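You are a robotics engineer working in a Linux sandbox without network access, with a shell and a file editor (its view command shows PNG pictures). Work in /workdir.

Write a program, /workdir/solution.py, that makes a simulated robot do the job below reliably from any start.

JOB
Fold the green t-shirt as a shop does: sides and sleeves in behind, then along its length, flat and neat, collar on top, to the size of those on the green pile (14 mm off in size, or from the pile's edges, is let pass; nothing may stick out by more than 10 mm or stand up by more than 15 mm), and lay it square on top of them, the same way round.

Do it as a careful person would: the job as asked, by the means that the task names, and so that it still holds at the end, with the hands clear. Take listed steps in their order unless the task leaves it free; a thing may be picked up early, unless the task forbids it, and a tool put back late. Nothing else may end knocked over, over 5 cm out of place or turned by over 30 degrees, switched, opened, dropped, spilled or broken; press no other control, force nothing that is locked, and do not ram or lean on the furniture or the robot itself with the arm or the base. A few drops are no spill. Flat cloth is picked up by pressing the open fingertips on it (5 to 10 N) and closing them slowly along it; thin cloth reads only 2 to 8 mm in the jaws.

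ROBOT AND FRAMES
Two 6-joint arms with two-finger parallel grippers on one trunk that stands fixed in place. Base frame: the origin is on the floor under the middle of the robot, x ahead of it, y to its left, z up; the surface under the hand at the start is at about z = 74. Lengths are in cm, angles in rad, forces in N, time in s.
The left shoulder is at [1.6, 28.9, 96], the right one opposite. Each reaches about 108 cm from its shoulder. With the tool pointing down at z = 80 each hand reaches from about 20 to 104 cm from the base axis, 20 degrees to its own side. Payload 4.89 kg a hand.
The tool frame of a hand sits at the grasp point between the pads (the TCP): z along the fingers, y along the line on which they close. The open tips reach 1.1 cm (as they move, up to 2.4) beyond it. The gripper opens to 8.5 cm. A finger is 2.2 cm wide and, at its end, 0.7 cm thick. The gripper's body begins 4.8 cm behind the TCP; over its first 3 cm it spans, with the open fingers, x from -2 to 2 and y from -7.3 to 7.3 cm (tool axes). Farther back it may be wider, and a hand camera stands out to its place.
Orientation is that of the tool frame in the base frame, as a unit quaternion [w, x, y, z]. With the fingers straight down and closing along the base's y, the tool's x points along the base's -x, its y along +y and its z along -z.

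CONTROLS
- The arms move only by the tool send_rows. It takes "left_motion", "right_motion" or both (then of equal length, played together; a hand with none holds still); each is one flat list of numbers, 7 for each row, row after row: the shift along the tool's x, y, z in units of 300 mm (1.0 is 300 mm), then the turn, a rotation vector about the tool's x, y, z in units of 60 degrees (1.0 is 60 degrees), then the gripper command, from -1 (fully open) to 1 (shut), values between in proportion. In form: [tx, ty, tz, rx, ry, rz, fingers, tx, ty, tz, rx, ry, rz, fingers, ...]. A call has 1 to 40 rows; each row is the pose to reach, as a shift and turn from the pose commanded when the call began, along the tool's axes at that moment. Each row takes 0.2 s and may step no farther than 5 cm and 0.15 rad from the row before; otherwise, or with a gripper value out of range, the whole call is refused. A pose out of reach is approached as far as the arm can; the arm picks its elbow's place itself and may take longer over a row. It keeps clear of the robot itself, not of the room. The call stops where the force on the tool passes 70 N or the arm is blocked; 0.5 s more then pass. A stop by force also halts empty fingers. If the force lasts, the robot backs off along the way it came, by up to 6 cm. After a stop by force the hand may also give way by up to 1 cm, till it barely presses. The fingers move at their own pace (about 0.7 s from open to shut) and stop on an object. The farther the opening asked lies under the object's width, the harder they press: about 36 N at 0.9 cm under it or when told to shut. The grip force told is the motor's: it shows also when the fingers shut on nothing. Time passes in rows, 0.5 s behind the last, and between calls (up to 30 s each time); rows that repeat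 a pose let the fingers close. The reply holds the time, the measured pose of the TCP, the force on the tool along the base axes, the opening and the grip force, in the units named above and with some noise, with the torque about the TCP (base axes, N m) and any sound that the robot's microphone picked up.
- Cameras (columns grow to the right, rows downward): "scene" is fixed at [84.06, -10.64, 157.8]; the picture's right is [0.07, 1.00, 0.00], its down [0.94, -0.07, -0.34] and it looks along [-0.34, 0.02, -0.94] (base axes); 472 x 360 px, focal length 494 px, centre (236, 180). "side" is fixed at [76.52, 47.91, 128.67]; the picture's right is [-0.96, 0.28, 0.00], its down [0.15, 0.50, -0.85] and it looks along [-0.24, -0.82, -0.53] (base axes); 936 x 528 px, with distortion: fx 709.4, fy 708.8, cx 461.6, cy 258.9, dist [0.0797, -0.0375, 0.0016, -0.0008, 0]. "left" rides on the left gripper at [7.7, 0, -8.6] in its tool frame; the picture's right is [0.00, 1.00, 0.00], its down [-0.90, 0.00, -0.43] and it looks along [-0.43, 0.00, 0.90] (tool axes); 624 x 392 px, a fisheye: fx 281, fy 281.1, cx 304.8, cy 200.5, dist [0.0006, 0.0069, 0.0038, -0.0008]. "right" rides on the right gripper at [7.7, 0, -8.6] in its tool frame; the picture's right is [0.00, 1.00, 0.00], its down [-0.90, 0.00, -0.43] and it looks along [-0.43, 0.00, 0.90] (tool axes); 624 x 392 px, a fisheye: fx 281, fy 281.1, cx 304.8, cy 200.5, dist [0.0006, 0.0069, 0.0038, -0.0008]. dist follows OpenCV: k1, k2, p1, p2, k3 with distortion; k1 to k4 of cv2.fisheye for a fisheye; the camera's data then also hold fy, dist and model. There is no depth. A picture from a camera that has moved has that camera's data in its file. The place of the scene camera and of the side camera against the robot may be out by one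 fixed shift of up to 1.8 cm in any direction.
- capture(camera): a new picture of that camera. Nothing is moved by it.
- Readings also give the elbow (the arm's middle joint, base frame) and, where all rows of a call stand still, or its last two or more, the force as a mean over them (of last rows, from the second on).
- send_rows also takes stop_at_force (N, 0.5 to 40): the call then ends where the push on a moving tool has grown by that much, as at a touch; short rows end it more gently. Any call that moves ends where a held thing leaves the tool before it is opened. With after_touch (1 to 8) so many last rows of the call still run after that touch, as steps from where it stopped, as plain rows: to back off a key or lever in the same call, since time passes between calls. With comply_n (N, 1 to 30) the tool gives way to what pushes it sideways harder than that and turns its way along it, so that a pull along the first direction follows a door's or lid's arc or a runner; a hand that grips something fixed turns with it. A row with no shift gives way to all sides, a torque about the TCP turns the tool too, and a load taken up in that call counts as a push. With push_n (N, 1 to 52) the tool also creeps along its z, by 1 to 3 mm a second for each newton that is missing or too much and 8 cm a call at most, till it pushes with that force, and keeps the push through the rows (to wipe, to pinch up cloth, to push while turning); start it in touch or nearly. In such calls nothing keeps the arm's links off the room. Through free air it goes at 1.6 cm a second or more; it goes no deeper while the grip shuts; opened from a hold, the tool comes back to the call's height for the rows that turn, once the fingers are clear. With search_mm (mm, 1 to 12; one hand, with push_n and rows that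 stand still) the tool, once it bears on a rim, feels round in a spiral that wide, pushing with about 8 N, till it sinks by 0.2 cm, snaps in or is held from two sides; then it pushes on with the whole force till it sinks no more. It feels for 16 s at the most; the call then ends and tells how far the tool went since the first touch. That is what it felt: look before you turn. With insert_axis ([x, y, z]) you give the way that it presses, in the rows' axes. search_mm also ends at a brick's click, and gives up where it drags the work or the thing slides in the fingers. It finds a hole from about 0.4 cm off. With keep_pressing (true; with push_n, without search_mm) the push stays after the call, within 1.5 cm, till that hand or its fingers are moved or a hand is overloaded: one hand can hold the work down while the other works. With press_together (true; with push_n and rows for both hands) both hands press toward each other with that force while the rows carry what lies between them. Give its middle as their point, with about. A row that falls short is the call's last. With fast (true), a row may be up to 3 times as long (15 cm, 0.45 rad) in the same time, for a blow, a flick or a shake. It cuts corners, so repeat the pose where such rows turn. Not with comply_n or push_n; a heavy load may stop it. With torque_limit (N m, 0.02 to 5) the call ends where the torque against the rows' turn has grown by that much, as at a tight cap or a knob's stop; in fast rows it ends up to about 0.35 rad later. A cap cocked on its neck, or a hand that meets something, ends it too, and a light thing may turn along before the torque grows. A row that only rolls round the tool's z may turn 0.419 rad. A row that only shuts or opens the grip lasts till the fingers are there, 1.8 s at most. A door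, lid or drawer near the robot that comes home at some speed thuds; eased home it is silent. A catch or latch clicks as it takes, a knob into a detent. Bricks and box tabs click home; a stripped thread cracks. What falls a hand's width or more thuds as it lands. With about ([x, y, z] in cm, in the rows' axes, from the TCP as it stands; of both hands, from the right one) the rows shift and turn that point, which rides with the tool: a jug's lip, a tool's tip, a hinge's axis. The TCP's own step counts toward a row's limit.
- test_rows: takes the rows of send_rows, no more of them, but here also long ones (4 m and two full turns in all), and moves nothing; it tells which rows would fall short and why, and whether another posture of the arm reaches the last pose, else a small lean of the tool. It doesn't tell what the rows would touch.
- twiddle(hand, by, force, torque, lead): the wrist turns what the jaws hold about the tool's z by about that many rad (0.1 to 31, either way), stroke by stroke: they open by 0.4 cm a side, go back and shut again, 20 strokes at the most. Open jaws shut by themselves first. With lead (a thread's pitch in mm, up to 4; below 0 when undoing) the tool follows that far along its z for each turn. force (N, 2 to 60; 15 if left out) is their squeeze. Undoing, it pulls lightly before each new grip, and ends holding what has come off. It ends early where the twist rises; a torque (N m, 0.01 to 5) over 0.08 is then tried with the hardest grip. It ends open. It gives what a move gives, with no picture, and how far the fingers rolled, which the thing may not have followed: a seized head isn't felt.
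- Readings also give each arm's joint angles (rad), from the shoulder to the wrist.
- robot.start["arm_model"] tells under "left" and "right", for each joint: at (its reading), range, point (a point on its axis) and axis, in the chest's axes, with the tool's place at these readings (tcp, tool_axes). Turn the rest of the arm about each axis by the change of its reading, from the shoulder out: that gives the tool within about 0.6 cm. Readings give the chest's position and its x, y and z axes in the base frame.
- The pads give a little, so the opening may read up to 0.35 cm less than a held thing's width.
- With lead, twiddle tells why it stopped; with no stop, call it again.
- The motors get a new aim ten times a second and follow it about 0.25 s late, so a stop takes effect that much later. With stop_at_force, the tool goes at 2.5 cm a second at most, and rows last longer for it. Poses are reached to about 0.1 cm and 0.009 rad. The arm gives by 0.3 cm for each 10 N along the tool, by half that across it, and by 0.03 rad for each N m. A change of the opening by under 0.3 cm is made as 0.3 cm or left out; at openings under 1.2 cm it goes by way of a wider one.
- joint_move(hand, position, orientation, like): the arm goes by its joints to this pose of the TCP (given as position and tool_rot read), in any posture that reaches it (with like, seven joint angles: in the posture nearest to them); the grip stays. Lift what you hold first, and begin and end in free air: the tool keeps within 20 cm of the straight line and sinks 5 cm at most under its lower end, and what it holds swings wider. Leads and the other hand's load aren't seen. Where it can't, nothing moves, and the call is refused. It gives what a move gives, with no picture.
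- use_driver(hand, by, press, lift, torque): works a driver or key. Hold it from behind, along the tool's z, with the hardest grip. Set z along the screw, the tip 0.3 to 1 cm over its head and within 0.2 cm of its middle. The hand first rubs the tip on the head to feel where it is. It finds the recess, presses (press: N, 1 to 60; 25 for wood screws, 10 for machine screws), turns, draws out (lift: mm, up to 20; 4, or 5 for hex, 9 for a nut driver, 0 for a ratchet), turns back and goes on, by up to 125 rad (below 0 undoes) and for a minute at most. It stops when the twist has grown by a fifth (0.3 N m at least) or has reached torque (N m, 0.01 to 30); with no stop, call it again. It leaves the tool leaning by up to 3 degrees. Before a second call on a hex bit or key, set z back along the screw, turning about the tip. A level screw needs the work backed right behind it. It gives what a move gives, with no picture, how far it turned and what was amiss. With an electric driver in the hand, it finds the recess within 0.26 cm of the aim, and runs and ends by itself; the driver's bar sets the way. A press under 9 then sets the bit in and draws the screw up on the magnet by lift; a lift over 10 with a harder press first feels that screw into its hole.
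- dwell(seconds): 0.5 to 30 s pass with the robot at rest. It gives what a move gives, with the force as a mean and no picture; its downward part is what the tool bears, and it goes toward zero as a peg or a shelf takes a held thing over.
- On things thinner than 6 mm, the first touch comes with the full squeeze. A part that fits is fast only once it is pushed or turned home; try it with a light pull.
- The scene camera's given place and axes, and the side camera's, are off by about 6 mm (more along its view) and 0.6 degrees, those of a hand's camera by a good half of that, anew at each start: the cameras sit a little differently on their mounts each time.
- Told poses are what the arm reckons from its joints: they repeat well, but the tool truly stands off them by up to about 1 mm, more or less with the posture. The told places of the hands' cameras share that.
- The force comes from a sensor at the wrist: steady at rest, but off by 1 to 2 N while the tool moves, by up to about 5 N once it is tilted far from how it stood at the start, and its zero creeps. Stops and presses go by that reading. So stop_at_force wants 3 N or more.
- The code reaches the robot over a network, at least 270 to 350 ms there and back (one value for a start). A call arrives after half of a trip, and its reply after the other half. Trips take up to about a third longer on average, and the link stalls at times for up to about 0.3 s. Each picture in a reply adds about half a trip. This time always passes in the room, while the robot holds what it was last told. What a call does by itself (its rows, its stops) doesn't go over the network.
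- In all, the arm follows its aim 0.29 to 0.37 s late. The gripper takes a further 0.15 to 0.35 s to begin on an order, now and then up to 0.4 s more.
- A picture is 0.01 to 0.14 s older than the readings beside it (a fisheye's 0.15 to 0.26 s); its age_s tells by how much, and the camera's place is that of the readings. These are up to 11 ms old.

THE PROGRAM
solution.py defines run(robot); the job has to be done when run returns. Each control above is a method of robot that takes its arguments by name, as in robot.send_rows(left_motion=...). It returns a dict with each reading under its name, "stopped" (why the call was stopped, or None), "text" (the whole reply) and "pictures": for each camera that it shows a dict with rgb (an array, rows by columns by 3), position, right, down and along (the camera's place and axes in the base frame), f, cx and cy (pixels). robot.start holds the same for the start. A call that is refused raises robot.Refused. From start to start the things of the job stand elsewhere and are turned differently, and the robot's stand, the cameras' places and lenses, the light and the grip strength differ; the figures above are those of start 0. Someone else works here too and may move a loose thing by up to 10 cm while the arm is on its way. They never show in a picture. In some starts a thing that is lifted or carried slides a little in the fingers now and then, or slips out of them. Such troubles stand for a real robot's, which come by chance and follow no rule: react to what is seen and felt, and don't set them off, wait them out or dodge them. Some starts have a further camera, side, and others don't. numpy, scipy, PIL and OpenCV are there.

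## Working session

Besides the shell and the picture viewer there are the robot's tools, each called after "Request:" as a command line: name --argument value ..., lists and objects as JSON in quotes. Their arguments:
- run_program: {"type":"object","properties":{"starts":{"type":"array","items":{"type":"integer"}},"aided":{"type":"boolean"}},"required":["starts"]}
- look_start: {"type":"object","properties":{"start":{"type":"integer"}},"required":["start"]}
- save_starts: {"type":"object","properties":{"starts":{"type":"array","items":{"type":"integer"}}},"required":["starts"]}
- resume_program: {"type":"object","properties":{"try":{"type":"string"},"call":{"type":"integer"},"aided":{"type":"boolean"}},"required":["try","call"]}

Start 0 reads:
time_s: 0.0
left_position: [54.89, 11.2, 108.21]
left_tool_rot: [-0.001, -0.001, 1.0, -0.001]
left_wrist_force: [0.0, 0.0, 0.0]
left_wrist_torque: [0.0, 0.0, 0.0]
left_width: 8.51
left_finger_force: 0.0
left_joint angles: [0.326, 0.175, 0.0, 1.536, 1.709, 1.569, 0.33]
left_elbow: [12.8, 39.0, 137.9]
right_position: [55.12, -29.99, 102.41]
right_tool_rot: [0.0, 0.0, 1.0, 0.0]
right_wrist_force: [0.0, 0.0, 0.0]
right_wrist_torque: [0.0, 0.0, 0.0]
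right_width: 8.51
right_finger_force: 0.0
right_joint angles: [-0.028, 0.033, 0.0, 1.845, 1.878, 1.571, -0.028]
right_elbow: [7.4, -41.32, 138.51]
chest position: [-0.0, -0.01, 96.0]
chest axes: [[1.0, 0.0, 0.0], [0.0, 1.0, 0.0], [0.0, 0.0, 1.0]]
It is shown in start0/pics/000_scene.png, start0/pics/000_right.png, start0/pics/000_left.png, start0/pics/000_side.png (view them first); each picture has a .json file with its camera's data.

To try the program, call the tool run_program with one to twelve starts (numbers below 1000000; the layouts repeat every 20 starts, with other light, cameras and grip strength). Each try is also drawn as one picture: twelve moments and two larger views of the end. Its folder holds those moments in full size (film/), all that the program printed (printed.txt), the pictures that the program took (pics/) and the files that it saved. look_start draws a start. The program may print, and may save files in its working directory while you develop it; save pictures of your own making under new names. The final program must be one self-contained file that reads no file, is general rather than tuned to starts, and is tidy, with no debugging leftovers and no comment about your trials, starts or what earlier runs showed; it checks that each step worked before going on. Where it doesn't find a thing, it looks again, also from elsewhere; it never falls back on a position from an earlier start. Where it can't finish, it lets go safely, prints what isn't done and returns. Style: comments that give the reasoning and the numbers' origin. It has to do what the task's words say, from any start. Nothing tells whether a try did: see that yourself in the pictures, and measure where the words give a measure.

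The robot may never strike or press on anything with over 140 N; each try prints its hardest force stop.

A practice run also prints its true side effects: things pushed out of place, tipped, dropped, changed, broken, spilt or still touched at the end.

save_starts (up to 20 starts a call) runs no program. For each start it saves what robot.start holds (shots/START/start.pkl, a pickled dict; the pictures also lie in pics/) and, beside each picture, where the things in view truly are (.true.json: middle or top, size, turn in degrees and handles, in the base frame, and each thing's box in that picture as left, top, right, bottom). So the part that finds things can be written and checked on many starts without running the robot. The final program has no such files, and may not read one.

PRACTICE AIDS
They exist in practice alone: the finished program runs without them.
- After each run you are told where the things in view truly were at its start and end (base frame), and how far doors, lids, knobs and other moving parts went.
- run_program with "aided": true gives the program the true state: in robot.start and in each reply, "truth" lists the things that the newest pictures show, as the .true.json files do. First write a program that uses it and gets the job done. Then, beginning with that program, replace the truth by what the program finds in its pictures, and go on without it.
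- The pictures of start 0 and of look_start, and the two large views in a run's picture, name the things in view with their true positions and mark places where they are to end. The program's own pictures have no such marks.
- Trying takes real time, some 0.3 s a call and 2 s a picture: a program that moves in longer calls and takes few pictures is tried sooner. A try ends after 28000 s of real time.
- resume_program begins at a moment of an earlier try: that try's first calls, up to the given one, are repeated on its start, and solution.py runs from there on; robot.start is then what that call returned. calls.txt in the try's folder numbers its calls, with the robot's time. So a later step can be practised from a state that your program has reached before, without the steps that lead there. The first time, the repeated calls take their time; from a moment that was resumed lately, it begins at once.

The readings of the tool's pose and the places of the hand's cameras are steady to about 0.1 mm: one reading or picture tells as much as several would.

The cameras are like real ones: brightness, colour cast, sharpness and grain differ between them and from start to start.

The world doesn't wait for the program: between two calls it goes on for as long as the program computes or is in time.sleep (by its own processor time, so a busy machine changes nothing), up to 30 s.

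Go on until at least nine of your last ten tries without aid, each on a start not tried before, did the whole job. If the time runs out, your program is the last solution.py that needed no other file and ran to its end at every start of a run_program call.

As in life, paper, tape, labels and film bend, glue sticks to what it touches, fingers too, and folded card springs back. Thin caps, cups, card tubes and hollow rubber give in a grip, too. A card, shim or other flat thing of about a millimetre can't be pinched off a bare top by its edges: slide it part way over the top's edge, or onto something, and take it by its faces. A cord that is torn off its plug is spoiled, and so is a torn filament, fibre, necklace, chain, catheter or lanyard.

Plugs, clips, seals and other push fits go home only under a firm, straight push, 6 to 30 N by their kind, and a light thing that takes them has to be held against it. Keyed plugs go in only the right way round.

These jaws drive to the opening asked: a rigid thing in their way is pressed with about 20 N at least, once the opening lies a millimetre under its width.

```bash
cd /workdir; ls -laR . | head -50; cat start0/pics/*.json; nproc; free -g; python3 -c "import cv2, scipy, numpy; print(cv2.__version__, scipy.__version__, numpy.__version__)"
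```

```text
.:
total 16
drwxr-xr-x  4 agent agent 4096 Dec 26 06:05 .
drwxr-xr-x 22 root  root  4096 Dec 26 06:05 ..
drwxr-xr-x  2 agent agent 4096 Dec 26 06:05 pics
drwxr-xr-x  3 agent agent 4096 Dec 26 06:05 start0

./pics:
total 8
drwxr-xr-x 2 agent agent 4096 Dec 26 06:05 .
drwxr-xr-x 4 agent agent 4096 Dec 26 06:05 ..

./start0:
total 12
drwxr-xr-x 3 agent agent 4096 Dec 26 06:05 .
drwxr-xr-x 4 agent agent 4096 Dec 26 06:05 ..
drwxr-xr-x 2 agent agent 4096 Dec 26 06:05 pics

./start0/pics:
total 1452
drwxr-xr-x 2 agent agent   4096 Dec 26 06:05 .
drwxr-xr-x 3 agent agent   4096 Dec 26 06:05 ..
-rw-r--r-- 1 agent agent    270 Jan  1  1970 000_left.json
-rw-r--r-- 1 agent agent 315840 Jan  1  1970 000_left.png
-rw-r--r-- 1 agent agent    266 Jan  1  1970 000_right.json
-rw-r--r-- 1 agent agent 281605 Jan  1  1970 000_right.png
-rw-r--r-- 1 agent agent    195 Jan  1  1970 000_scene.json
-rw-r--r-- 1 agent agent 247057 Jan  1  1970 000_scene.png
-rw-r--r-- 1 agent agent    275 Jan  1  1970 000_side.json
-rw-r--r-- 1 agent agent 606661 Jan  1  1970 000_side.png
{"position": [47.21, 11.07, 116.77], "right": [-0.0019, 1.0, -0.0004], "down": [0.9031, 0.0019, 0.4294], "along": [0.4294, 0.0005, -0.9031], "f": 281.0, "cx": 304.8, "cy": 200.5, "fy": 281.1, "dist": [0.0006, 0.0069, 0.0038, -0.0008], "model": "fisheye", "age_s": 0.232}{"position": [47.42, -30.02, 111.05], "right": [0.0012, 1.0, 0.0007], "down": [0.9028, -0.0013, 0.43], "along": [0.43, 0.0001, -0.9028], "f": 281.0, "cx": 304.8, "cy": 200.5, "fy": 281.1, "dist": [0.0006, 0.0069, 0.0038, -0.0008], "model": "fisheye", "age_s": 0.197}{"position": [84.06, -10.64, 157.8], "right": [0.0702, 0.9975, 0.0], "down": [0.9368, -0.0659, -0.3437], "along": [-0.3429, 0.0241, -0.9391], "f": 494.5, "cx": 236.0, "cy": 180.0, "age_s":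 0.073}{"position": [76.52, 47.91, 128.67], "right": [-0.9588, 0.2841, 0.0], "down": [0.1493, 0.5039, -0.8508], "along": [-0.2417, -0.8157, -0.5255], "f": 709.4, "cx": 461.6, "cy": 258.9, "fy": 708.8, "dist": [0.0797, -0.0375, 0.0016, -0.0008, 0], "model": "radial", "age_s": 0.067}2
               total        used        free      shared  buff/cache   available
Mem:               3           0           3           0           0           3
Swap:              0           0           0
4.12.0 1.16.1 2.3.5
```

View /workdir/start0/pics/000_scene.png

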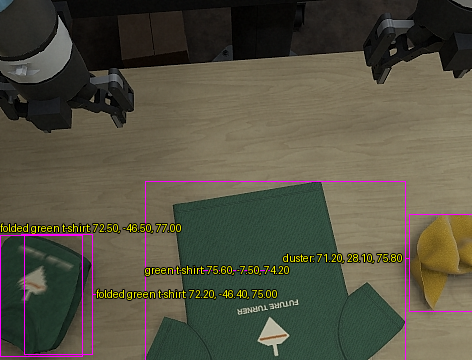

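View /workdir/start0/pics/000_side.png

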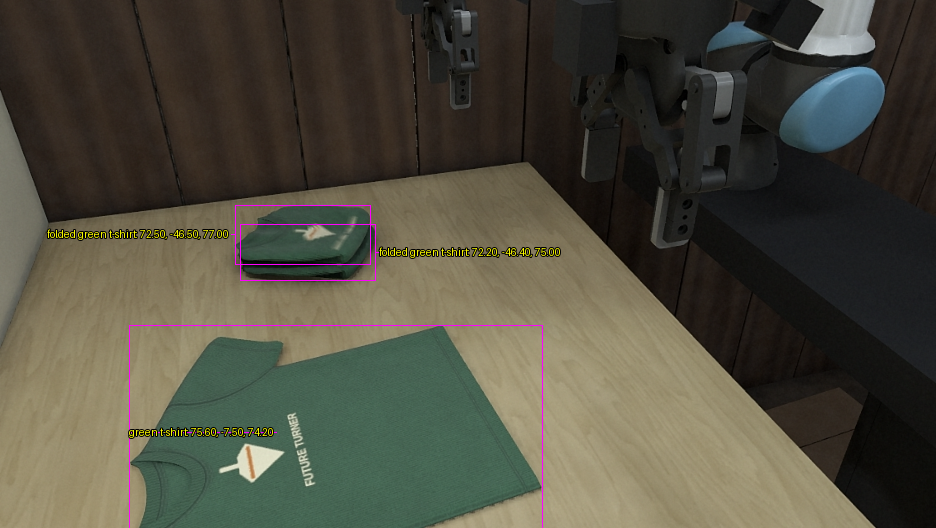

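View /workdir/start0/pics/000_left.png

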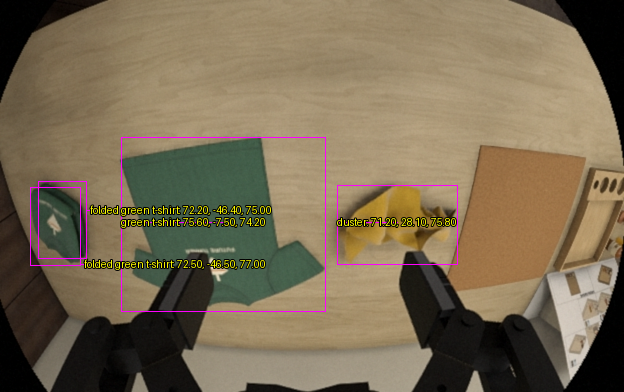

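View /workdir/start0/pics/000_right.png

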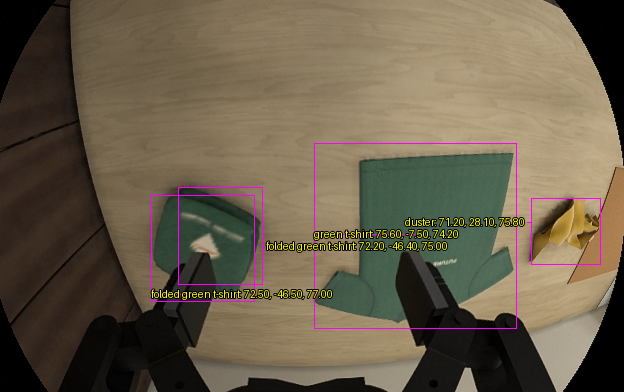

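Request:
save_starts --starts '[0,1,2,3,4,5,6,7,8,9,10,11,12,13,14,15,16,17,18,19]'

```text
shots/0: start.pkl, pics/000_scene.true.json, pics/000_right.true.json, pics/000_left.true.json, pics/000_side.true.json
shots/1: start.pkl, pics/000_scene.true.json, pics/000_right.true.json, pics/000_left.true.json, pics/000_side.true.json
shots/2: start.pkl, pics/000_scene.true.json, pics/000_right.true.json, pics/000_left.true.json, pics/000_side.true.json
shots/3: start.pkl, pics/000_scene.true.json, pics/000_right.true.json, pics/000_left.true.json, pics/000_side.true.json
shots/4: start.pkl, pics/000_scene.true.json, pics/000_right.true.json, pics/000_left.true.json, pics/000_side.true.json
shots/5: start.pkl, pics/000_scene.true.json, pics/000_right.true.json, pics/000_left.true.json, pics/000_side.true.json
shots/6: start.pkl, pics/000_scene.true.json, pics/000_right.true.json, pics/000_left.true.json, pics/000_side.true.json
shots/7: start.pkl, pics/000_scene.true.json, pics/000_right.true.json, pics/000_left.true.json, pics/000_side.true.json
shots/8: start.pkl, pics/000_scene.true.json, pics/000_right.true.json, pics/000_left.true.json, pics/000_side.true.json
shots/9: start.pkl, pics/000_scene.true.json, pics/000_right.true.json, pics/000_left.true.json, pics/000_side.true.json
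shots/10: start.pkl, pics/000_scene.true.json, pics/000_right.true.json, pics/000_left.true.json, pics/000_side.true.json
shots/11: start.pkl, pics/000_scene.true.json, pics/000_right.true.json, pics/000_left.true.json, pics/000_side.true.json
shots/12: start.pkl, pics/000_scene.true.json, pics/000_right.true.json, pics/000_left.true.json, pics/000_side.true.json
shots/13: start.pkl, pics/000_scene.true.json, pics/000_right.true.json, pics/000_left.true.json, pics/000_side.true.json
shots/14: start.pkl, pics/000_scene.true.json, pics/000_right.true.json, pics/000_left.true.json, pics/000_side.true.json
shots/15: start.pkl, pics/000_scene.true.json, pics/000_right.true.json, pics/000_left.true.json, pics/000_side.true.json
shots/16: start.pkl, pics/000_scene.true.json, pics/000_right.true.json, pics/000_left.true.json, pics/000_side.true.json
shots/17: start.pkl, pics/000_scene.true.json, pics/000_right.true.json, pics/000_left.true.json, pics/000_side.true.json
shots/18: start.pkl, pics/000_scene.true.json, pics/000_right.true.json, pics/000_left.true.json, pics/000_side.true.json
shots/19: start.pkl, pics/000_scene.true.json, pics/000_right.true.json, pics/000_left.true.json, pics/000_side.true.json
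```

```bash
cd /workdir; ls shots/0 shots/0/pics; cat shots/0/pics/000_right.true.json; echo; python3 -c "
import pickle
s=pickle.load(open('shots/0/start.pkl','rb'))
for k,v in s.items():
    if k=='pictures':
        for c,p in v.items(): print(c,{a:(b if a!='rgb' else b.shape) for a,b in p.items()})
    else: print(k,':',v)
"
```

```text
shots/0:
pics
start.pkl

shots/0/pics:
000_left.json
000_left.png
000_left.true.json
000_right.json
000_right.png
000_right.true.json
000_scene.json
000_scene.png
000_scene.true.json
000_side.json
000_side.png
000_side.true.json
{"time_s": 0.0, "things": [{"name": "green t-shirt", "centre": [75.6, -7.5, 74.2], "corners": [[58.6, -22.4, 74.4], [86.1, -27.5, 74.3], [82.5, 14.1, 74.3], [56.2, 4.4, 74.2]], "top_z": 74.9, "own_corners": [[56.2, 4.4, 74.2], [58.6, -22.4, 74.4], [86.1, -27.5, 74.3], [82.5, 14.1, 74.3]], "lies_open": 1.0, "neck": [91.6, -6.1, 74.2], "box": [314, 143, 516, 328]}, {"name": "folded green t-shirt", "centre": [72.5, -46.5, 77.0], "size": [16.3, 17.8, 2.0], "yaw": -114.0, "tilt": 0, "foot_top_z": [76.0, 78.0], "box": [151, 195, 254, 301]}, {"name": "folded green t-shirt", "centre": [72.2, -46.4, 75.0], "size": [16.3, 17.8, 2.0], "yaw": -117.0, "tilt": 0, "foot_top_z": [73.8, 76.2], "box": [178, 187, 262, 284]}, {"name": "duster", "centre": [71.2, 28.1, 75.8], "corners": [[69.0, 18.6, 77.0], [80.1, 19.6, 74.8], [72.1, 38.6, 74.2], [68.7, 39.2, 74.5]], "top_z": 79.5, "own_corners": [[68.7, 39.2, 74.5], [70.5, 29.6, 74.1], [80.1, 19.6, 74.8], [65.1, 30.9, 74.3]], "lies_open": 0.25, "box": [531, 198, 600, 264]}]}
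stopped : None
text : time_s: 0.0
left_position: [54.89, 11.2, 108.21]
left_tool_rot: [-0.001, -0.001, 1.0, -0.001]
left_wrist_force: [0.0, 0.0, 0.0]
left_wrist_torque: [0.0, 0.0, 0.0]
left_width: 8.51
left_finger_force: 0.0
left_joint angles: [0.326, 0.175, 0.0, 1.536, 1.709, 1.569, 0.33]
left_elbow: [12.8, 39.0, 137.9]
right_position: [55.12, -29.99, 102.41]
right_tool_rot: [0.0, 0.0, 1.0, 0.0]
right_wrist_force: [0.0, 0.0, 0.0]
right_wrist_torque: [0.0, 0.0, 0.0]
right_width: 8.51
right_finger_force: 0.0
right_joint angles: [-0.028, 0.033, 0.0, 1.845, 1.878, 1.571, -0.028]
right_elbow: [7.4, -41.32, 138.51]
chest position: [-0.0, -0.01, 96.0]
chest axes: [[1.0, 0.0, 0.0], [0.0, 1.0, 0.0], [0.0, 0.0, 1.0]]
time_s : 0.0
left_position : [54.89, 11.2, 108.21]
left_tool_rot : [-0.001, -0.001, 1.0, -0.001]
left_wrist_force : [0.0, 0.0, 0.0]
left_wrist_torque : [0.0, 0.0, 0.0]
left_width : 8.51
left_finger_force : 0.0
left_joint angles : [0.326, 0.175, 0.0, 1.536, 1.709, 1.569, 0.33]
left_elbow : [12.8, 39.0, 137.9]
right_position : [55.12, -29.99, 102.41]
right_tool_rot : [0.0, 0.0, 1.0, 0.0]
right_wrist_force : [0.0, 0.0, 0.0]
right_wrist_torque : [0.0, 0.0, 0.0]
right_width : 8.51
right_finger_force : 0.0
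right_joint angles : [-0.028, 0.033, 0.0, 1.845, 1.878, 1.571, -0.028]
right_elbow : [7.4, -41.32, 138.51]
chest position : [-0.0, -0.01, 96.0]
chest axes : [[1.0, 0.0, 0.0], [0.0, 1.0, 0.0], [0.0, 0.0, 1.0]]
scene {'position': array([ 84.06, -10.64, 157.8 ]), 'right': array([0.0702, 0.9975, 0.    ]), 'down': array([ 0.9368, -0.0659, -0.3437]), 'along': array([-0.3429,  0.0241, -0.9391]), 'f': 494.5, 'cx': 236.0, 'cy': 180.0, 'age_s': 0.073, 'rgb': (360, 472, 3)}
right {'position': array([ 47.42, -30.02, 111.05]), 'right': array([1.2e-03, 1.0e+00, 7.0e-04]), 'down': array([ 0.9028, -0.0013,  0.43  ]), 'along': array([ 4.300e-01,  1.000e-04, -9.028e-01]), 'f': 281.0, 'cx': 304.8, 'cy': 200.5, 'fy': 281.1, 'dist': array([ 0.0006,  0.0069,  0.0038, -0.0008]), 'model': 'fisheye', 'age_s': 0.197, 'rgb': (392, 624, 3)}
left {'position': array([ 47.21,  11.07, 116.77]), 'right': array([-1.9e-03,  1.0e+00, -4.0e-04]), 'down': array([0.9031, 0.0019, 0.4294]), 'along': array([ 4.294e-01,  5.000e-04, -9.031e-01]), 'f': 281.0, 'cx': 304.8, 'cy': 200.5, 'fy': 281.1, 'dist': array([ 0.0006,  0.0069,  0.0038, -0.0008]), 'model': 'fisheye', 'age_s': 0.232, 'rgb': (392, 624, 3)}
side {'position': array([ 76.52,  47.91, 128.67]), 'right': array([-0.9588,  0.2841,  0.    ]), 'down': array([ 0.1493,  0.5039, -0.8508]), 'along': array([-0.2417, -0.8157, -0.5255]), 'f': 709.4, 'cx': 461.6, 'cy': 258.9, 'fy': 708.8, 'dist': array([ 0.0797, -0.0375,  0.0016, -0.0008,  0.    ]), 'model': 'radial', 'age_s': 0.067, 'rgb': (528, 936, 3)}
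arm_model : {'left': {'at': [0.32725, 0.17471, 0.0, 1.53519, 1.7092, 1.56923, 0.32952], 'range': [[-2.96706, 2.96706], [-1.65806, 1.95477], [0.0, 0.0], [0.03491, 2.86234], [-1.15192, 4.76475], [-2.96706, 2.96706], [-3.05433, 3.05433]], 'point': [[6.0, 42.0, 0.0], [1.56, 28.93, 0.0], [1.56, 28.93, 0.0], [12.77, 38.96, 41.85], [49.53, 26.48, 36.41], [45.45, 14.46, 36.41], [54.91, 11.23, 26.41]], 'axis': [[0.0, 0.0, -1.0], [0.3214, 0.9469, 0.0], [0.0, 0.0, 0.0], [0.3214, 0.9469, 0.0], [-0.3214, -0.9469, 0.0], [0.9469, -0.3214, -0.0008], [0.0013, 0.0012, 1.0]], 'slides': [False, False, False, False, False, False, False], 'tcp': [54.89, 11.21, 12.2], 'tool_axes': [[-1.0, -0.0023, 0.0013], [-0.0023, 1.0, -0.0012], [-0.0013, -0.0012, -1.0]]}, 'right': {'at': [-0.02845, 0.03334, 0.0, 1.84481, 1.87745, 1.5708, -0.02793], 'range': [[-2.96706, 2.96706], [-1.65806, 1.95477], [0.0, 0.0], [0.03491, 2.86234], [-1.15192, 4.76475], [-2.96706, 2.96706], [-3.05433, 3.05433]], 'point': [[6.0, -42.0, 0.0], [6.39, -28.21, 0.0], [6.39, -28.21, 0.0], [7.43, -41.34, 42.48], [44.78, -42.4, 30.62], [45.14, -29.71, 30.62], [55.13, -29.99, 20.62]], 'axis': [[0.0, 0.0, 1.0], [0.0285, 0.9996, 0.0], [0.0, 0.0, 0.0], [0.0285, 0.9996, 0.0], [-0.0285, -0.9996, 0.0], [-0.9996, 0.0285, 0.0006], [-0.0006, 0.0001, -1.0]], 'slides': [False, False, False, False, False, False, False], 'tcp': [55.13, -29.99, 6.41], 'tool_axes': [[-1.0, 0.0006, 0.0006], [0.0006, 1.0, 0.0001], [-0.0006, 0.0001, -1.0]]}}
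```

```bash
cd /workdir; python3 -c "
import pickle,json,glob
for i in range(20):
    s=pickle.load(open(f'shots/{i}/start.pkl','rb'))
    print('==',i,list(s['pictures']),s['left_position'],s['right_position'],s['chest position'])
    seen={}
    for f in glob.glob(f'shots/{i}/pics/*.true.json'):
        d=json.load(open(f))
        for t in (d if isinstance(d,list) else d.get('things',d)):
            t={k:v for k,v in t.items() if 'box' not in k}
            seen[json.dumps(t)]=1
    for k in sorted(seen): print('   ',k)
"
```

```text
== 0 ['scene', 'right', 'left', 'side'] [54.89, 11.2, 108.21] [55.12, -29.99, 102.41] [-0.0, -0.01, 96.0]
    {"name": "duster", "centre": [71.2, 28.1, 75.8], "corners": [[69.0, 18.6, 77.0], [80.1, 19.6, 74.8], [72.1, 38.6, 74.2], [68.7, 39.2, 74.5]], "top_z": 79.5, "own_corners": [[68.7, 39.2, 74.5], [70.5, 29.6, 74.1], [80.1, 19.6, 74.8], [65.1, 30.9, 74.3]], "lies_open": 0.25}
    {"name": "folded green t-shirt", "centre": [72.2, -46.4, 75.0], "size": [16.3, 17.8, 2.0], "yaw": -117.0, "tilt": 0, "foot_top_z": [73.8, 76.2]}
    {"name": "folded green t-shirt", "centre": [72.5, -46.5, 77.0], "size": [16.3, 17.8, 2.0], "yaw": -114.0, "tilt": 0, "foot_top_z": [76.0, 78.0]}
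    {"name": "green t-shirt", "centre": [75.6, -7.5, 74.2], "corners": [[58.6, -22.4, 74.4], [86.1, -27.5, 74.3], [82.5, 14.1, 74.3], [56.2, 4.4, 74.2]], "top_z": 74.9, "own_corners": [[56.2, 4.4, 74.2], [58.6, -22.4, 74.4], [86.1, -27.5, 74.3], [82.5, 14.1, 74.3]], "lies_open": 1.0, "neck": [91.6, -6.1, 74.2]}
== 1 ['scene', 'right', 'left', 'side'] [62.46, 30.67, 97.5] [61.28, -27.55, 99.46] [-0.0, -0.01, 96.0]
    {"name": "duster", "centre": [61.2, 38.0, 75.8], "corners": [[59.0, 28.5, 77.0], [70.2, 29.5, 74.8], [62.1, 48.6, 74.2], [58.7, 49.2, 74.5]], "top_z": 79.5, "own_corners": [[58.7, 49.2, 74.5], [60.5, 39.5, 74.1], [70.2, 29.5, 74.8], [55.1, 40.9, 74.3]], "lies_open": 0.25}
    {"name": "folded green t-shirt", "centre": [70.1, -34.0, 75.0], "size": [16.3, 17.8, 2.0], "yaw": -80.0, "tilt": 0, "foot_top_z": [73.8, 76.2]}
    {"name": "folded green t-shirt", "centre": [70.4, -34.8, 77.0], "size": [16.3, 17.8, 2.0], "yaw": -77.0, "tilt": 0, "foot_top_z": [76.0, 78.0]}
    {"name": "green t-shirt", "centre": [68.5, -0.4, 74.2], "corners": [[74.3, -22.3, 74.3], [80.0, 19.1, 74.3], [52.3, 15.4, 74.2], [48.6, -11.2, 74.4]], "top_z": 74.9, "own_corners": [[52.3, 15.4, 74.2], [48.6, -11.2, 74.4], [74.3, -22.3, 74.3], [80.0, 19.1, 74.3]], "lies_open": 1.0, "neck": [84.4, -2.6, 74.2]}
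== 2 ['scene', 'right', 'left', 'side'] [60.03, 29.38, 105.83] [53.15, -27.94, 98.79] [0.0, -0.04, 96.01]
    {"name": "duster", "centre": [61.2, 38.0, 75.8], "corners": [[59.0, 28.5, 77.0], [70.2, 29.5, 74.8], [62.1, 48.6, 74.2], [58.7, 49.2, 74.5]], "top_z": 79.5, "own_corners": [[58.7, 49.2, 74.5], [60.5, 39.5, 74.1], [70.2, 29.5, 74.8], [55.1, 40.9, 74.3]], "lies_open": 0.25}
    {"name": "folded green t-shirt", "centre": [48.1, -35.8, 75.0], "size": [16.3, 17.8, 2.0], "yaw": -64.0, "tilt": 0, "foot_top_z": [73.8, 76.2]}
    {"name": "folded green t-shirt", "centre": [48.6, -36.2, 77.0], "size": [16.3, 17.8, 2.0], "yaw": -61.0, "tilt": 0, "foot_top_z": [76.0, 78.0]}
    {"name": "green t-shirt", "centre": [67.5, 0.4, 74.2], "corners": [[50.8, -14.9, 74.4], [78.4, -19.4, 74.3], [74.0, 22.1, 74.3], [47.9, 11.9, 74.2]], "top_z": 74.9, "own_corners": [[47.9, 11.9, 74.2], [50.8, -14.9, 74.4], [78.4, -19.4, 74.3], [74.0, 22.1, 74.3]], "lies_open": 1.0, "neck": [83.5, 2.1, 74.2]}
== 3 ['scene', 'right', 'left', 'side'] [61.32, 28.6, 104.59] [50.89, -23.56, 103.22] [-0.02, -0.02, 96.0]
    {"name": "duster", "centre": [61.2, 38.0, 75.8], "corners": [[59.0, 28.5, 77.0], [70.2, 29.5, 74.8], [62.1, 48.6, 74.2], [58.7, 49.2, 74.5]], "top_z": 79.5, "own_corners": [[58.7, 49.2, 74.5], [60.5, 39.5, 74.1], [70.2, 29.5, 74.8], [55.1, 40.9, 74.3]], "lies_open": 0.25}
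    {"name": "folded green t-shirt", "centre": [45.4, -26.5, 75.0], "size": [16.3, 17.8, 2.0], "yaw": -75.0, "tilt": 0, "foot_top_z": [73.8, 76.2]}
    {"name": "folded green t-shirt", "centre": [45.8, -27.3, 77.0], "size": [16.3, 17.8, 2.0], "yaw": -73.0, "tilt": 0, "foot_top_z": [76.0, 78.0]}
    {"name": "green t-shirt", "centre": [67.7, 3.4, 74.2], "corners": [[49.6, -10.3, 74.4], [76.7, -17.4, 74.3], [76.2, 24.4, 74.3], [49.3, 16.6, 74.2]], "top_z": 74.9, "own_corners": [[49.3, 16.6, 74.2], [49.6, -10.3, 74.4], [76.7, -17.4, 74.3], [76.2, 24.4, 74.3]], "lies_open": 1.0, "neck": [83.7, 3.6, 74.2]}
== 4 ['scene', 'right', 'left', 'side'] [59.22, 22.7, 107.79] [67.54, -35.16, 107.49] [0.01, 0.0, 95.99]
    {"name": "duster", "centre": [61.2, 38.0, 75.8], "corners": [[59.0, 28.5, 77.0], [70.2, 29.5, 74.8], [62.1, 48.6, 74.2], [58.7, 49.2, 74.5]], "top_z": 79.5, "own_corners": [[58.7, 49.2, 74.5], [60.5, 39.5, 74.1], [70.2, 29.5, 74.8], [55.1, 40.9, 74.3]], "lies_open": 0.25}
    {"name": "folded green t-shirt", "centre": [56.7, -31.2, 75.0], "size": [16.3, 17.8, 2.0], "yaw": -118.0, "tilt": 0, "foot_top_z": [73.8, 76.2]}
    {"name": "folded green t-shirt", "centre": [57.0, -31.3, 77.0], "size": [16.3, 17.8, 2.0], "yaw": -115.0, "tilt": 0, "foot_top_z": [76.0, 78.0]}
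    {"name": "green t-shirt", "centre": [67.1, 0.3, 74.2], "corners": [[71.7, -21.9, 74.3], [79.8, 19.1, 74.3], [51.9, 17.1, 74.2], [46.7, -9.3, 74.4]], "top_z": 74.9, "own_corners": [[51.9, 17.1, 74.2], [46.7, -9.3, 74.4], [71.7, -21.9, 74.3], [79.8, 19.1, 74.3]], "lies_open": 1.0, "neck": [82.9, -2.8, 74.2]}
== 5 ['scene', 'right', 'left', 'side'] [65.67, 29.87, 103.05] [55.21, -29.26, 98.41] [-0.01, 0.0, 96.0]
    {"name": "duster", "centre": [61.2, 38.1, 75.8], "corners": [[59.0, 28.6, 77.0], [70.1, 29.6, 74.8], [62.1, 48.6, 74.2], [58.7, 49.2, 74.5]], "top_z": 79.5, "own_corners": [[58.7, 49.2, 74.5], [60.5, 39.6, 74.1], [70.1, 29.6, 74.8], [55.1, 40.9, 74.3]], "lies_open": 0.25}
    {"name": "folded green t-shirt", "centre": [69.2, -33.8, 75.0], "size": [16.3, 17.8, 2.0], "yaw": -72.0, "tilt": 0, "foot_top_z": [73.8, 76.2]}
    {"name": "folded green t-shirt", "centre": [69.6, -34.6, 77.0], "size": [16.3, 17.8, 2.0], "yaw": -69.0, "tilt": 0, "foot_top_z": [76.0, 78.0]}
    {"name": "green t-shirt", "centre": [60.2, 0.4, 74.2], "corners": [[65.8, -21.5, 74.3], [72.0, 19.8, 74.3], [44.2, 16.5, 74.2], [40.3, -10.2, 74.4]], "top_z": 74.9, "own_corners": [[44.2, 16.5, 74.2], [40.3, -10.2, 74.4], [65.8, -21.5, 74.3], [72.0, 19.8, 74.3]], "lies_open": 1.0, "neck": [76.2, -1.9, 74.2]}
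== 6 ['scene', 'right', 'left', 'side'] [55.64, 28.66, 107.39] [65.37, -29.96, 104.01] [-0.01, 0.0, 96.01]
    {"name": "duster", "centre": [61.2, 38.0, 75.8], "corners": [[59.0, 28.5, 77.0], [70.2, 29.5, 74.8], [62.1, 48.6, 74.2], [58.7, 49.2, 74.5]], "top_z": 79.5, "own_corners": [[58.7, 49.2, 74.5], [60.5, 39.5, 74.1], [70.2, 29.5, 74.8], [55.1, 40.9, 74.3]], "lies_open": 0.25}
    {"name": "folded green t-shirt", "centre": [50.1, -34.4, 75.0], "size": [16.3, 17.8, 2.0], "yaw": -61.0, "tilt": 0, "foot_top_z": [73.8, 76.2]}
    {"name": "folded green t-shirt", "centre": [50.6, -34.6, 77.0], "size": [16.3, 17.8, 2.0], "yaw": -58.0, "tilt": 0, "foot_top_z": [76.0, 78.0]}
    {"name": "green t-shirt", "centre": [66.8, -2.0, 74.2], "corners": [[74.6, -23.3, 74.3], [76.4, 18.5, 74.3], [49.2, 12.2, 74.2], [48.0, -14.7, 74.4]], "top_z": 74.9, "own_corners": [[49.2, 12.2, 74.2], [48.0, -14.7, 74.4], [74.6, -23.3, 74.3], [76.4, 18.5, 74.3]], "lies_open": 1.0, "neck": [82.8, -2.8, 74.2]}
== 7 ['scene', 'right', 'left', 'side'] [54.45, 25.79, 107.55] [58.48, -19.38, 99.78] [-0.01, 0.0, 96.0]
    {"name": "duster", "centre": [61.2, 38.0, 75.8], "corners": [[59.0, 28.5, 77.0], [70.2, 29.5, 74.8], [62.1, 48.6, 74.2], [58.7, 49.2, 74.5]], "top_z": 79.5, "own_corners": [[58.7, 49.2, 74.5], [60.5, 39.5, 74.1], [70.2, 29.5, 74.8], [55.1, 40.9, 74.3]], "lies_open": 0.25}
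    {"name": "folded green t-shirt", "centre": [63.7, -39.8, 75.0], "size": [16.3, 17.8, 2.0], "yaw": -66.0, "tilt": 0, "foot_top_z": [73.8, 76.2]}
    {"name": "folded green t-shirt", "centre": [64.3, -40.4, 77.0], "size": [16.3, 17.8, 2.0], "yaw": -63.0, "tilt": 0, "foot_top_z": [76.0, 78.0]}
    {"name": "green t-shirt", "centre": [69.1, 1.4, 74.2], "corners": [[75.0, -20.4, 74.3], [80.5, 21.0, 74.3], [52.8, 17.2, 74.2], [49.3, -9.5, 74.4]], "top_z": 74.9, "own_corners": [[52.8, 17.2, 74.2], [49.3, -9.5, 74.4], [75.0, -20.4, 74.3], [80.5, 21.0, 74.3]], "lies_open": 1.0, "neck": [85.0, -0.7, 74.2]}
== 8 ['scene', 'right', 'left', 'side'] [56.15, 27.22, 100.57] [61.81, -26.39, 97.68] [-0.01, -0.01, 96.01]
    {"name": "duster", "centre": [61.2, 38.0, 75.8], "corners": [[59.0, 28.5, 77.0], [70.2, 29.5, 74.8], [62.1, 48.6, 74.2], [58.7, 49.2, 74.5]], "top_z": 79.5, "own_corners": [[58.7, 49.2, 74.5], [60.5, 39.5, 74.1], [70.2, 29.5, 74.8], [55.1, 40.9, 74.3]], "lies_open": 0.25}
    {"name": "folded green t-shirt", "centre": [69.4, -33.8, 75.0], "size": [16.3, 17.8, 2.0], "yaw": -61.0, "tilt": 0, "foot_top_z": [73.8, 76.2]}
    {"name": "folded green t-shirt", "centre": [70.0, -33.9, 77.0], "size": [16.3, 17.8, 2.0], "yaw": -58.0, "tilt": 0, "foot_top_z": [76.0, 78.0]}
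    {"name": "green t-shirt", "centre": [65.2, 2.0, 74.2], "corners": [[73.2, -19.2, 74.3], [74.7, 22.5, 74.3], [47.4, 16.1, 74.2], [46.5, -10.8, 74.4]], "top_z": 74.9, "own_corners": [[47.4, 16.1, 74.2], [46.5, -10.8, 74.4], [73.2, -19.2, 74.3], [74.7, 22.5, 74.3]], "lies_open": 1.0, "neck": [81.2, 1.4, 74.2]}
== 9 ['scene', 'right', 'left', 'side'] [52.63, 19.49, 102.56] [65.01, -34.58, 98.71] [0.02, -0.01, 96.0]
    {"name": "duster", "centre": [61.2, 38.0, 75.8], "corners": [[59.0, 28.5, 77.0], [70.2, 29.5, 74.8], [62.1, 48.6, 74.2], [58.7, 49.2, 74.5]], "top_z": 79.5, "own_corners": [[58.7, 49.2, 74.5], [60.5, 39.5, 74.1], [70.2, 29.5, 74.8], [55.1, 40.9, 74.3]], "lies_open": 0.25}
    {"name": "folded green t-shirt", "centre": [60.2, -38.1, 75.0], "size": [16.3, 17.8, 2.0], "yaw": -60.0, "tilt": 0, "foot_top_z": [73.8, 76.2]}
    {"name": "folded green t-shirt", "centre": [60.8, -38.2, 77.0], "size": [16.3, 17.8, 2.0], "yaw": -58.0, "tilt": 0, "foot_top_z": [76.0, 78.0]}
    {"name": "green t-shirt", "centre": [68.9, 2.0, 74.2], "corners": [[51.5, -12.5, 74.4], [78.8, -18.4, 74.3], [76.4, 23.4, 74.3], [49.9, 14.4, 74.2]], "top_z": 74.9, "own_corners": [[49.9, 14.4, 74.2], [51.5, -12.5, 74.4], [78.8, -18.4, 74.3], [76.4, 23.4, 74.3]], "lies_open": 1.0, "neck": [84.9, 2.9, 74.2]}
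== 10 ['scene', 'right', 'left', 'side'] [59.27, 19.96, 98.52] [52.62, -19.3, 99.72] [0.01, 0.0, 96.02]
    {"name": "duster", "centre": [61.2, 38.0, 75.8], "corners": [[59.0, 28.5, 77.0], [70.2, 29.5, 74.8], [62.1, 48.6, 74.2], [58.7, 49.2, 74.5]], "top_z": 79.5, "own_corners": [[58.7, 49.2, 74.5], [60.5, 39.5, 74.1], [70.2, 29.5, 74.8], [55.1, 40.9, 74.3]], "lies_open": 0.25}
    {"name": "folded green t-shirt", "centre": [67.7, -33.6, 75.0], "size": [16.3, 17.8, 2.0], "yaw": -88.0, "tilt": 0, "foot_top_z": [73.8, 76.2]}
    {"name": "folded green t-shirt", "centre": [67.9, -34.1, 77.0], "size": [16.3, 17.8, 2.0], "yaw": -85.0, "tilt": 0, "foot_top_z": [76.0, 78.0]}
    {"name": "green t-shirt", "centre": [58.3, -1.8, 74.2], "corners": [[40.7, -16.1, 74.4], [68.0, -22.3, 74.3], [66.0, 19.5, 74.3], [39.4, 10.8, 74.2]], "top_z": 74.9, "own_corners": [[39.4, 10.8, 74.2], [40.7, -16.1, 74.4], [68.0, -22.3, 74.3], [66.0, 19.5, 74.3]], "lies_open": 1.0, "neck": [74.3, -1.0, 74.2]}
== 11 ['scene', 'right', 'left', 'side'] [58.75, 29.59, 101.49] [67.72, -29.45, 104.77] [-0.01, -0.01, 96.01]
    {"name": "duster", "centre": [61.2, 38.0, 75.8], "corners": [[59.0, 28.5, 77.0], [70.2, 29.5, 74.8], [62.1, 48.6, 74.2], [58.7, 49.2, 74.5]], "top_z": 79.5, "own_corners": [[58.7, 49.2, 74.5], [60.5, 39.5, 74.1], [70.2, 29.5, 74.8], [55.1, 40.9, 74.3]], "lies_open": 0.25}
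    {"name": "folded green t-shirt", "centre": [58.3, -35.2, 75.0], "size": [16.3, 17.8, 2.0], "yaw": -82.0, "tilt": 0, "foot_top_z": [73.8, 76.2]}
    {"name": "folded green t-shirt", "centre": [58.6, -36.1, 77.0], "size": [16.3, 17.8, 2.0], "yaw": -80.0, "tilt": 0, "foot_top_z": [76.0, 78.0]}
    {"name": "green t-shirt", "centre": [57.2, 0.2, 74.2], "corners": [[41.1, -15.7, 74.4], [68.9, -19.2, 74.3], [62.8, 22.2, 74.3], [37.2, 10.9, 74.2]], "top_z": 74.9, "own_corners": [[37.2, 10.9, 74.2], [41.1, -15.7, 74.4], [68.9, -19.2, 74.3], [62.8, 22.2, 74.3]], "lies_open": 1.0, "neck": [73.1, 2.6, 74.2]}
== 12 ['scene', 'right', 'left', 'side'] [55.28, 26.84, 107.77] [59.63, -22.14, 103.38] [0.02, -0.01, 96.0]
    {"name": "duster", "centre": [61.2, 38.0, 75.8], "corners": [[59.0, 28.5, 77.0], [70.2, 29.5, 74.8], [62.1, 48.6, 74.2], [58.7, 49.2, 74.5]], "top_z": 79.5, "own_corners": [[58.7, 49.2, 74.5], [60.5, 39.5, 74.1], [70.2, 29.5, 74.8], [55.1, 40.9, 74.3]], "lies_open": 0.25}
    {"name": "folded green t-shirt", "centre": [55.1, -39.1, 75.0], "size": [16.3, 17.8, 2.0], "yaw": -115.0, "tilt": 0, "foot_top_z": [73.8, 76.2]}
    {"name": "folded green t-shirt", "centre": [55.4, -39.1, 77.0], "size": [16.3, 17.8, 2.0], "yaw": -112.0, "tilt": 0, "foot_top_z": [76.0, 78.0]}
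    {"name": "green t-shirt", "centre": [63.3, -2.5, 74.2], "corners": [[44.8, -15.6, 74.4], [71.5, -23.6, 74.3], [72.5, 18.2, 74.3], [45.4, 11.4, 74.2]], "top_z": 74.9, "own_corners": [[45.4, 11.4, 74.2], [44.8, -15.6, 74.4], [71.5, -23.6, 74.3], [72.5, 18.2, 74.3]], "lies_open": 1.0, "neck": [79.3, -2.9, 74.2]}
== 13 ['scene', 'right', 'left', 'side'] [57.94, 24.72, 103.61] [53.45, -31.16, 107.01] [-0.0, 0.01, 96.0]
    {"name": "duster", "centre": [66.2, 33.1, 75.8], "corners": [[64.0, 23.6, 77.0], [75.1, 24.6, 74.8], [67.1, 43.6, 74.2], [63.7, 44.2, 74.5]], "top_z": 79.5, "own_corners": [[63.7, 44.2, 74.5], [65.5, 34.6, 74.1], [75.1, 24.6, 74.8], [60.1, 35.9, 74.3]], "lies_open": 0.25}
    {"name": "folded green t-shirt", "centre": [52.9, -32.7, 75.0], "size": [16.3, 17.8, 2.0], "yaw": -89.0, "tilt": 0, "foot_top_z": [73.8, 76.2]}
    {"name": "folded green t-shirt", "centre": [53.1, -33.1, 77.0], "size": [16.3, 17.8, 2.0], "yaw": -86.0, "tilt": 0, "foot_top_z": [76.0, 78.0]}
    {"name": "green t-shirt", "centre": [72.9, -3.8, 74.2], "corners": [[56.2, -19.1, 74.4], [83.8, -23.6, 74.3], [79.3, 18.0, 74.3], [53.3, 7.7, 74.2]], "top_z": 74.9, "own_corners": [[53.3, 7.7, 74.2], [56.2, -19.1, 74.4], [83.8, -23.6, 74.3], [79.3, 18.0, 74.3]], "lies_open": 1.0, "neck": [88.9, -2.1, 74.2]}
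== 14 ['scene', 'right', 'left', 'side'] [57.81, 27.44, 103.85] [67.13, -21.98, 104.18] [0.0, -0.01, 96.01]
    {"name": "duster", "centre": [61.2, 38.0, 75.8], "corners": [[59.0, 28.5, 77.0], [70.2, 29.5, 74.8], [62.1, 48.6, 74.2], [58.7, 49.2, 74.5]], "top_z": 79.5, "own_corners": [[58.7, 49.2, 74.5], [60.5, 39.5, 74.1], [70.2, 29.5, 74.8], [55.1, 40.9, 74.3]], "lies_open": 0.25}
    {"name": "folded green t-shirt", "centre": [70.9, -33.3, 75.0], "size": [16.3, 17.8, 2.0], "yaw": -114.0, "tilt": 0, "foot_top_z": [73.8, 76.2]}
    {"name": "folded green t-shirt", "centre": [71.2, -33.3, 77.0], "size": [16.3, 17.8, 2.0], "yaw": -111.0, "tilt": 0, "foot_top_z": [76.0, 78.0]}
    {"name": "green t-shirt", "centre": [68.0, 3.3, 74.2], "corners": [[50.2, -10.7, 74.4], [77.4, -17.3, 74.3], [76.1, 24.4, 74.3], [49.3, 16.2, 74.2]], "top_z": 74.9, "own_corners": [[49.3, 16.2, 74.2], [50.2, -10.7, 74.4], [77.4, -17.3, 74.3], [76.1, 24.4, 74.3]], "lies_open": 1.0, "neck": [84.0, 3.8, 74.2]}
== 15 ['scene', 'right', 'left', 'side'] [65.92, 27.67, 98.24] [58.03, -20.52, 106.38] [0.0, 0.02, 96.02]
    {"name": "duster", "centre": [61.2, 38.0, 75.8], "corners": [[59.0, 28.5, 77.0], [70.2, 29.5, 74.8], [62.1, 48.6, 74.2], [58.7, 49.2, 74.5]], "top_z": 79.5, "own_corners": [[58.7, 49.2, 74.5], [60.5, 39.5, 74.1], [70.2, 29.5, 74.8], [55.1, 40.9, 74.3]], "lies_open": 0.25}
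    {"name": "folded green t-shirt", "centre": [49.2, -36.2, 75.0], "size": [16.3, 17.8, 2.0], "yaw": -68.0, "tilt": 0, "foot_top_z": [73.8, 76.2]}
    {"name": "folded green t-shirt", "centre": [49.7, -36.9, 77.0], "size": [16.3, 17.8, 2.0], "yaw": -65.0, "tilt": 0, "foot_top_z": [76.0, 78.0]}
    {"name": "green t-shirt", "centre": [65.4, 0.5, 74.2], "corners": [[49.1, -15.2, 74.4], [76.8, -19.1, 74.3], [71.3, 22.4, 74.3], [45.6, 11.5, 74.2]], "top_z": 74.9, "own_corners": [[45.6, 11.5, 74.2], [49.1, -15.2, 74.4], [76.8, -19.1, 74.3], [71.3, 22.4, 74.3]], "lies_open": 1.0, "neck": [81.3, 2.6, 74.2]}
== 16 ['scene', 'right', 'left', 'side'] [52.98, 18.31, 107.64] [62.46, -37.25, 98.67] [0.01, -0.01, 96.0]
    {"name": "duster", "centre": [61.2, 28.1, 75.8], "corners": [[59.0, 18.6, 77.0], [70.1, 19.6, 74.8], [62.1, 38.6, 74.2], [58.7, 39.2, 74.5]], "top_z": 79.5, "own_corners": [[58.7, 39.2, 74.5], [60.5, 29.6, 74.1], [70.1, 19.6, 74.8], [55.1, 30.9, 74.3]], "lies_open": 0.25}
    {"name": "folded green t-shirt", "centre": [46.5, -40.9, 75.0], "size": [16.3, 17.8, 2.0], "yaw": -75.0, "tilt": 0, "foot_top_z": [73.8, 76.2]}
    {"name": "folded green t-shirt", "centre": [46.9, -41.6, 77.0], "size": [16.3, 17.8, 2.0], "yaw": -72.0, "tilt": 0, "foot_top_z": [76.0, 78.0]}
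    {"name": "green t-shirt", "centre": [66.2, -11.4, 74.2], "corners": [[47.7, -24.5, 74.4], [74.5, -32.5, 74.3], [75.3, 9.3, 74.3], [48.2, 2.4, 74.2]], "top_z": 74.9, "own_corners": [[48.2, 2.4, 74.2], [47.7, -24.5, 74.4], [74.5, -32.5, 74.3], [75.3, 9.3, 74.3]], "lies_open": 1.0, "neck": [82.2, -11.7, 74.2]}
== 17 ['scene', 'right', 'left', 'side'] [67.79, 21.1, 97.64] [67.0, -34.26, 99.0] [-0.0, -0.01, 96.0]
    {"name": "duster", "centre": [66.2, 33.0, 75.8], "corners": [[64.0, 23.5, 77.0], [75.1, 24.5, 74.8], [67.1, 43.6, 74.2], [63.7, 44.2, 74.5]], "top_z": 79.5, "own_corners": [[63.7, 44.2, 74.5], [65.5, 34.5, 74.1], [75.1, 24.5, 74.8], [60.1, 35.9, 74.3]], "lies_open": 0.25}
    {"name": "folded green t-shirt", "centre": [54.0, -29.5, 75.0], "size": [16.3, 17.8, 2.0], "yaw": -63.0, "tilt": 0, "foot_top_z": [73.8, 76.2]}
    {"name": "folded green t-shirt", "centre": [54.5, -29.8, 77.0], "size": [16.3, 17.8, 2.0], "yaw": -60.0, "tilt": 0, "foot_top_z": [76.0, 78.0]}
    {"name": "green t-shirt", "centre": [63.4, -4.8, 74.2], "corners": [[45.7, -19.0, 74.4], [73.0, -25.3, 74.3], [71.3, 16.4, 74.3], [44.6, 7.9, 74.2]], "top_z": 74.9, "own_corners": [[44.6, 7.9, 74.2], [45.7, -19.0, 74.4], [73.0, -25.3, 74.3], [71.3, 16.4, 74.3]], "lies_open": 1.0, "neck": [79.4, -4.1, 74.2]}
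== 18 ['scene', 'right', 'left', 'side'] [60.52, 32.25, 97.52] [55.93, -24.24, 99.99] [0.01, 0.01, 96.0]
    {"name": "duster", "centre": [61.2, 38.0, 75.8], "corners": [[59.0, 28.5, 77.0], [70.2, 29.5, 74.8], [62.1, 48.6, 74.2], [58.7, 49.2, 74.5]], "top_z": 79.5, "own_corners": [[58.7, 49.2, 74.5], [60.5, 39.5, 74.1], [70.2, 29.5, 74.8], [55.1, 40.9, 74.3]], "lies_open": 0.25}
    {"name": "folded green t-shirt", "centre": [59.1, -32.8, 75.0], "size": [16.3, 17.8, 2.0], "yaw": -96.0, "tilt": 0, "foot_top_z": [73.8, 76.2]}
    {"name": "folded green t-shirt", "centre": [59.4, -32.7, 77.0], "size": [16.3, 17.8, 2.0], "yaw": -94.0, "tilt": 0, "foot_top_z": [76.0, 78.0]}
    {"name": "green t-shirt", "centre": [60.2, 0.8, 74.2], "corners": [[66.9, -20.8, 74.3], [70.9, 20.8, 74.3], [43.3, 16.0, 74.2], [40.8, -10.8, 74.4]], "top_z": 74.9, "own_corners": [[43.3, 16.0, 74.2], [40.8, -10.8, 74.4], [66.9, -20.8, 74.3], [70.9, 20.8, 74.3]], "lies_open": 1.0, "neck": [76.2, -0.7, 74.2]}
== 19 ['scene', 'right', 'left', 'side'] [54.37, 24.14, 100.47] [71.09, -36.49, 97.98] [-0.01, -0.01, 96.01]
    {"name": "duster", "centre": [61.2, 33.1, 75.8], "corners": [[59.0, 23.6, 77.0], [70.1, 24.6, 74.8], [62.1, 43.6, 74.2], [58.7, 44.2, 74.5]], "top_z": 79.5, "own_corners": [[58.7, 44.2, 74.5], [60.5, 34.6, 74.1], [70.1, 24.6, 74.8], [55.1, 35.9, 74.3]], "lies_open": 0.25}
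    {"name": "folded green t-shirt", "centre": [45.1, -32.7, 75.0], "size": [16.3, 17.8, 2.0], "yaw": -94.0, "tilt": 0, "foot_top_z": [73.8, 76.2]}
    {"name": "folded green t-shirt", "centre": [45.5, -32.8, 77.0], "size": [16.3, 17.8, 2.0], "yaw": -91.0, "tilt": 0, "foot_top_z": [76.0, 78.0]}
    {"name": "green t-shirt", "centre": [60.4, -5.7, 74.2], "corners": [[42.6, -19.7, 74.4], [69.8, -26.3, 74.3], [68.5, 15.5, 74.3], [41.7, 7.2, 74.2]], "top_z": 74.9, "own_corners": [[41.7, 7.2, 74.2], [42.6, -19.7, 74.4], [69.8, -26.3, 74.3], [68.5, 15.5, 74.3]], "lies_open": 1.0, "neck": [76.4, -5.2, 74.2]}
```

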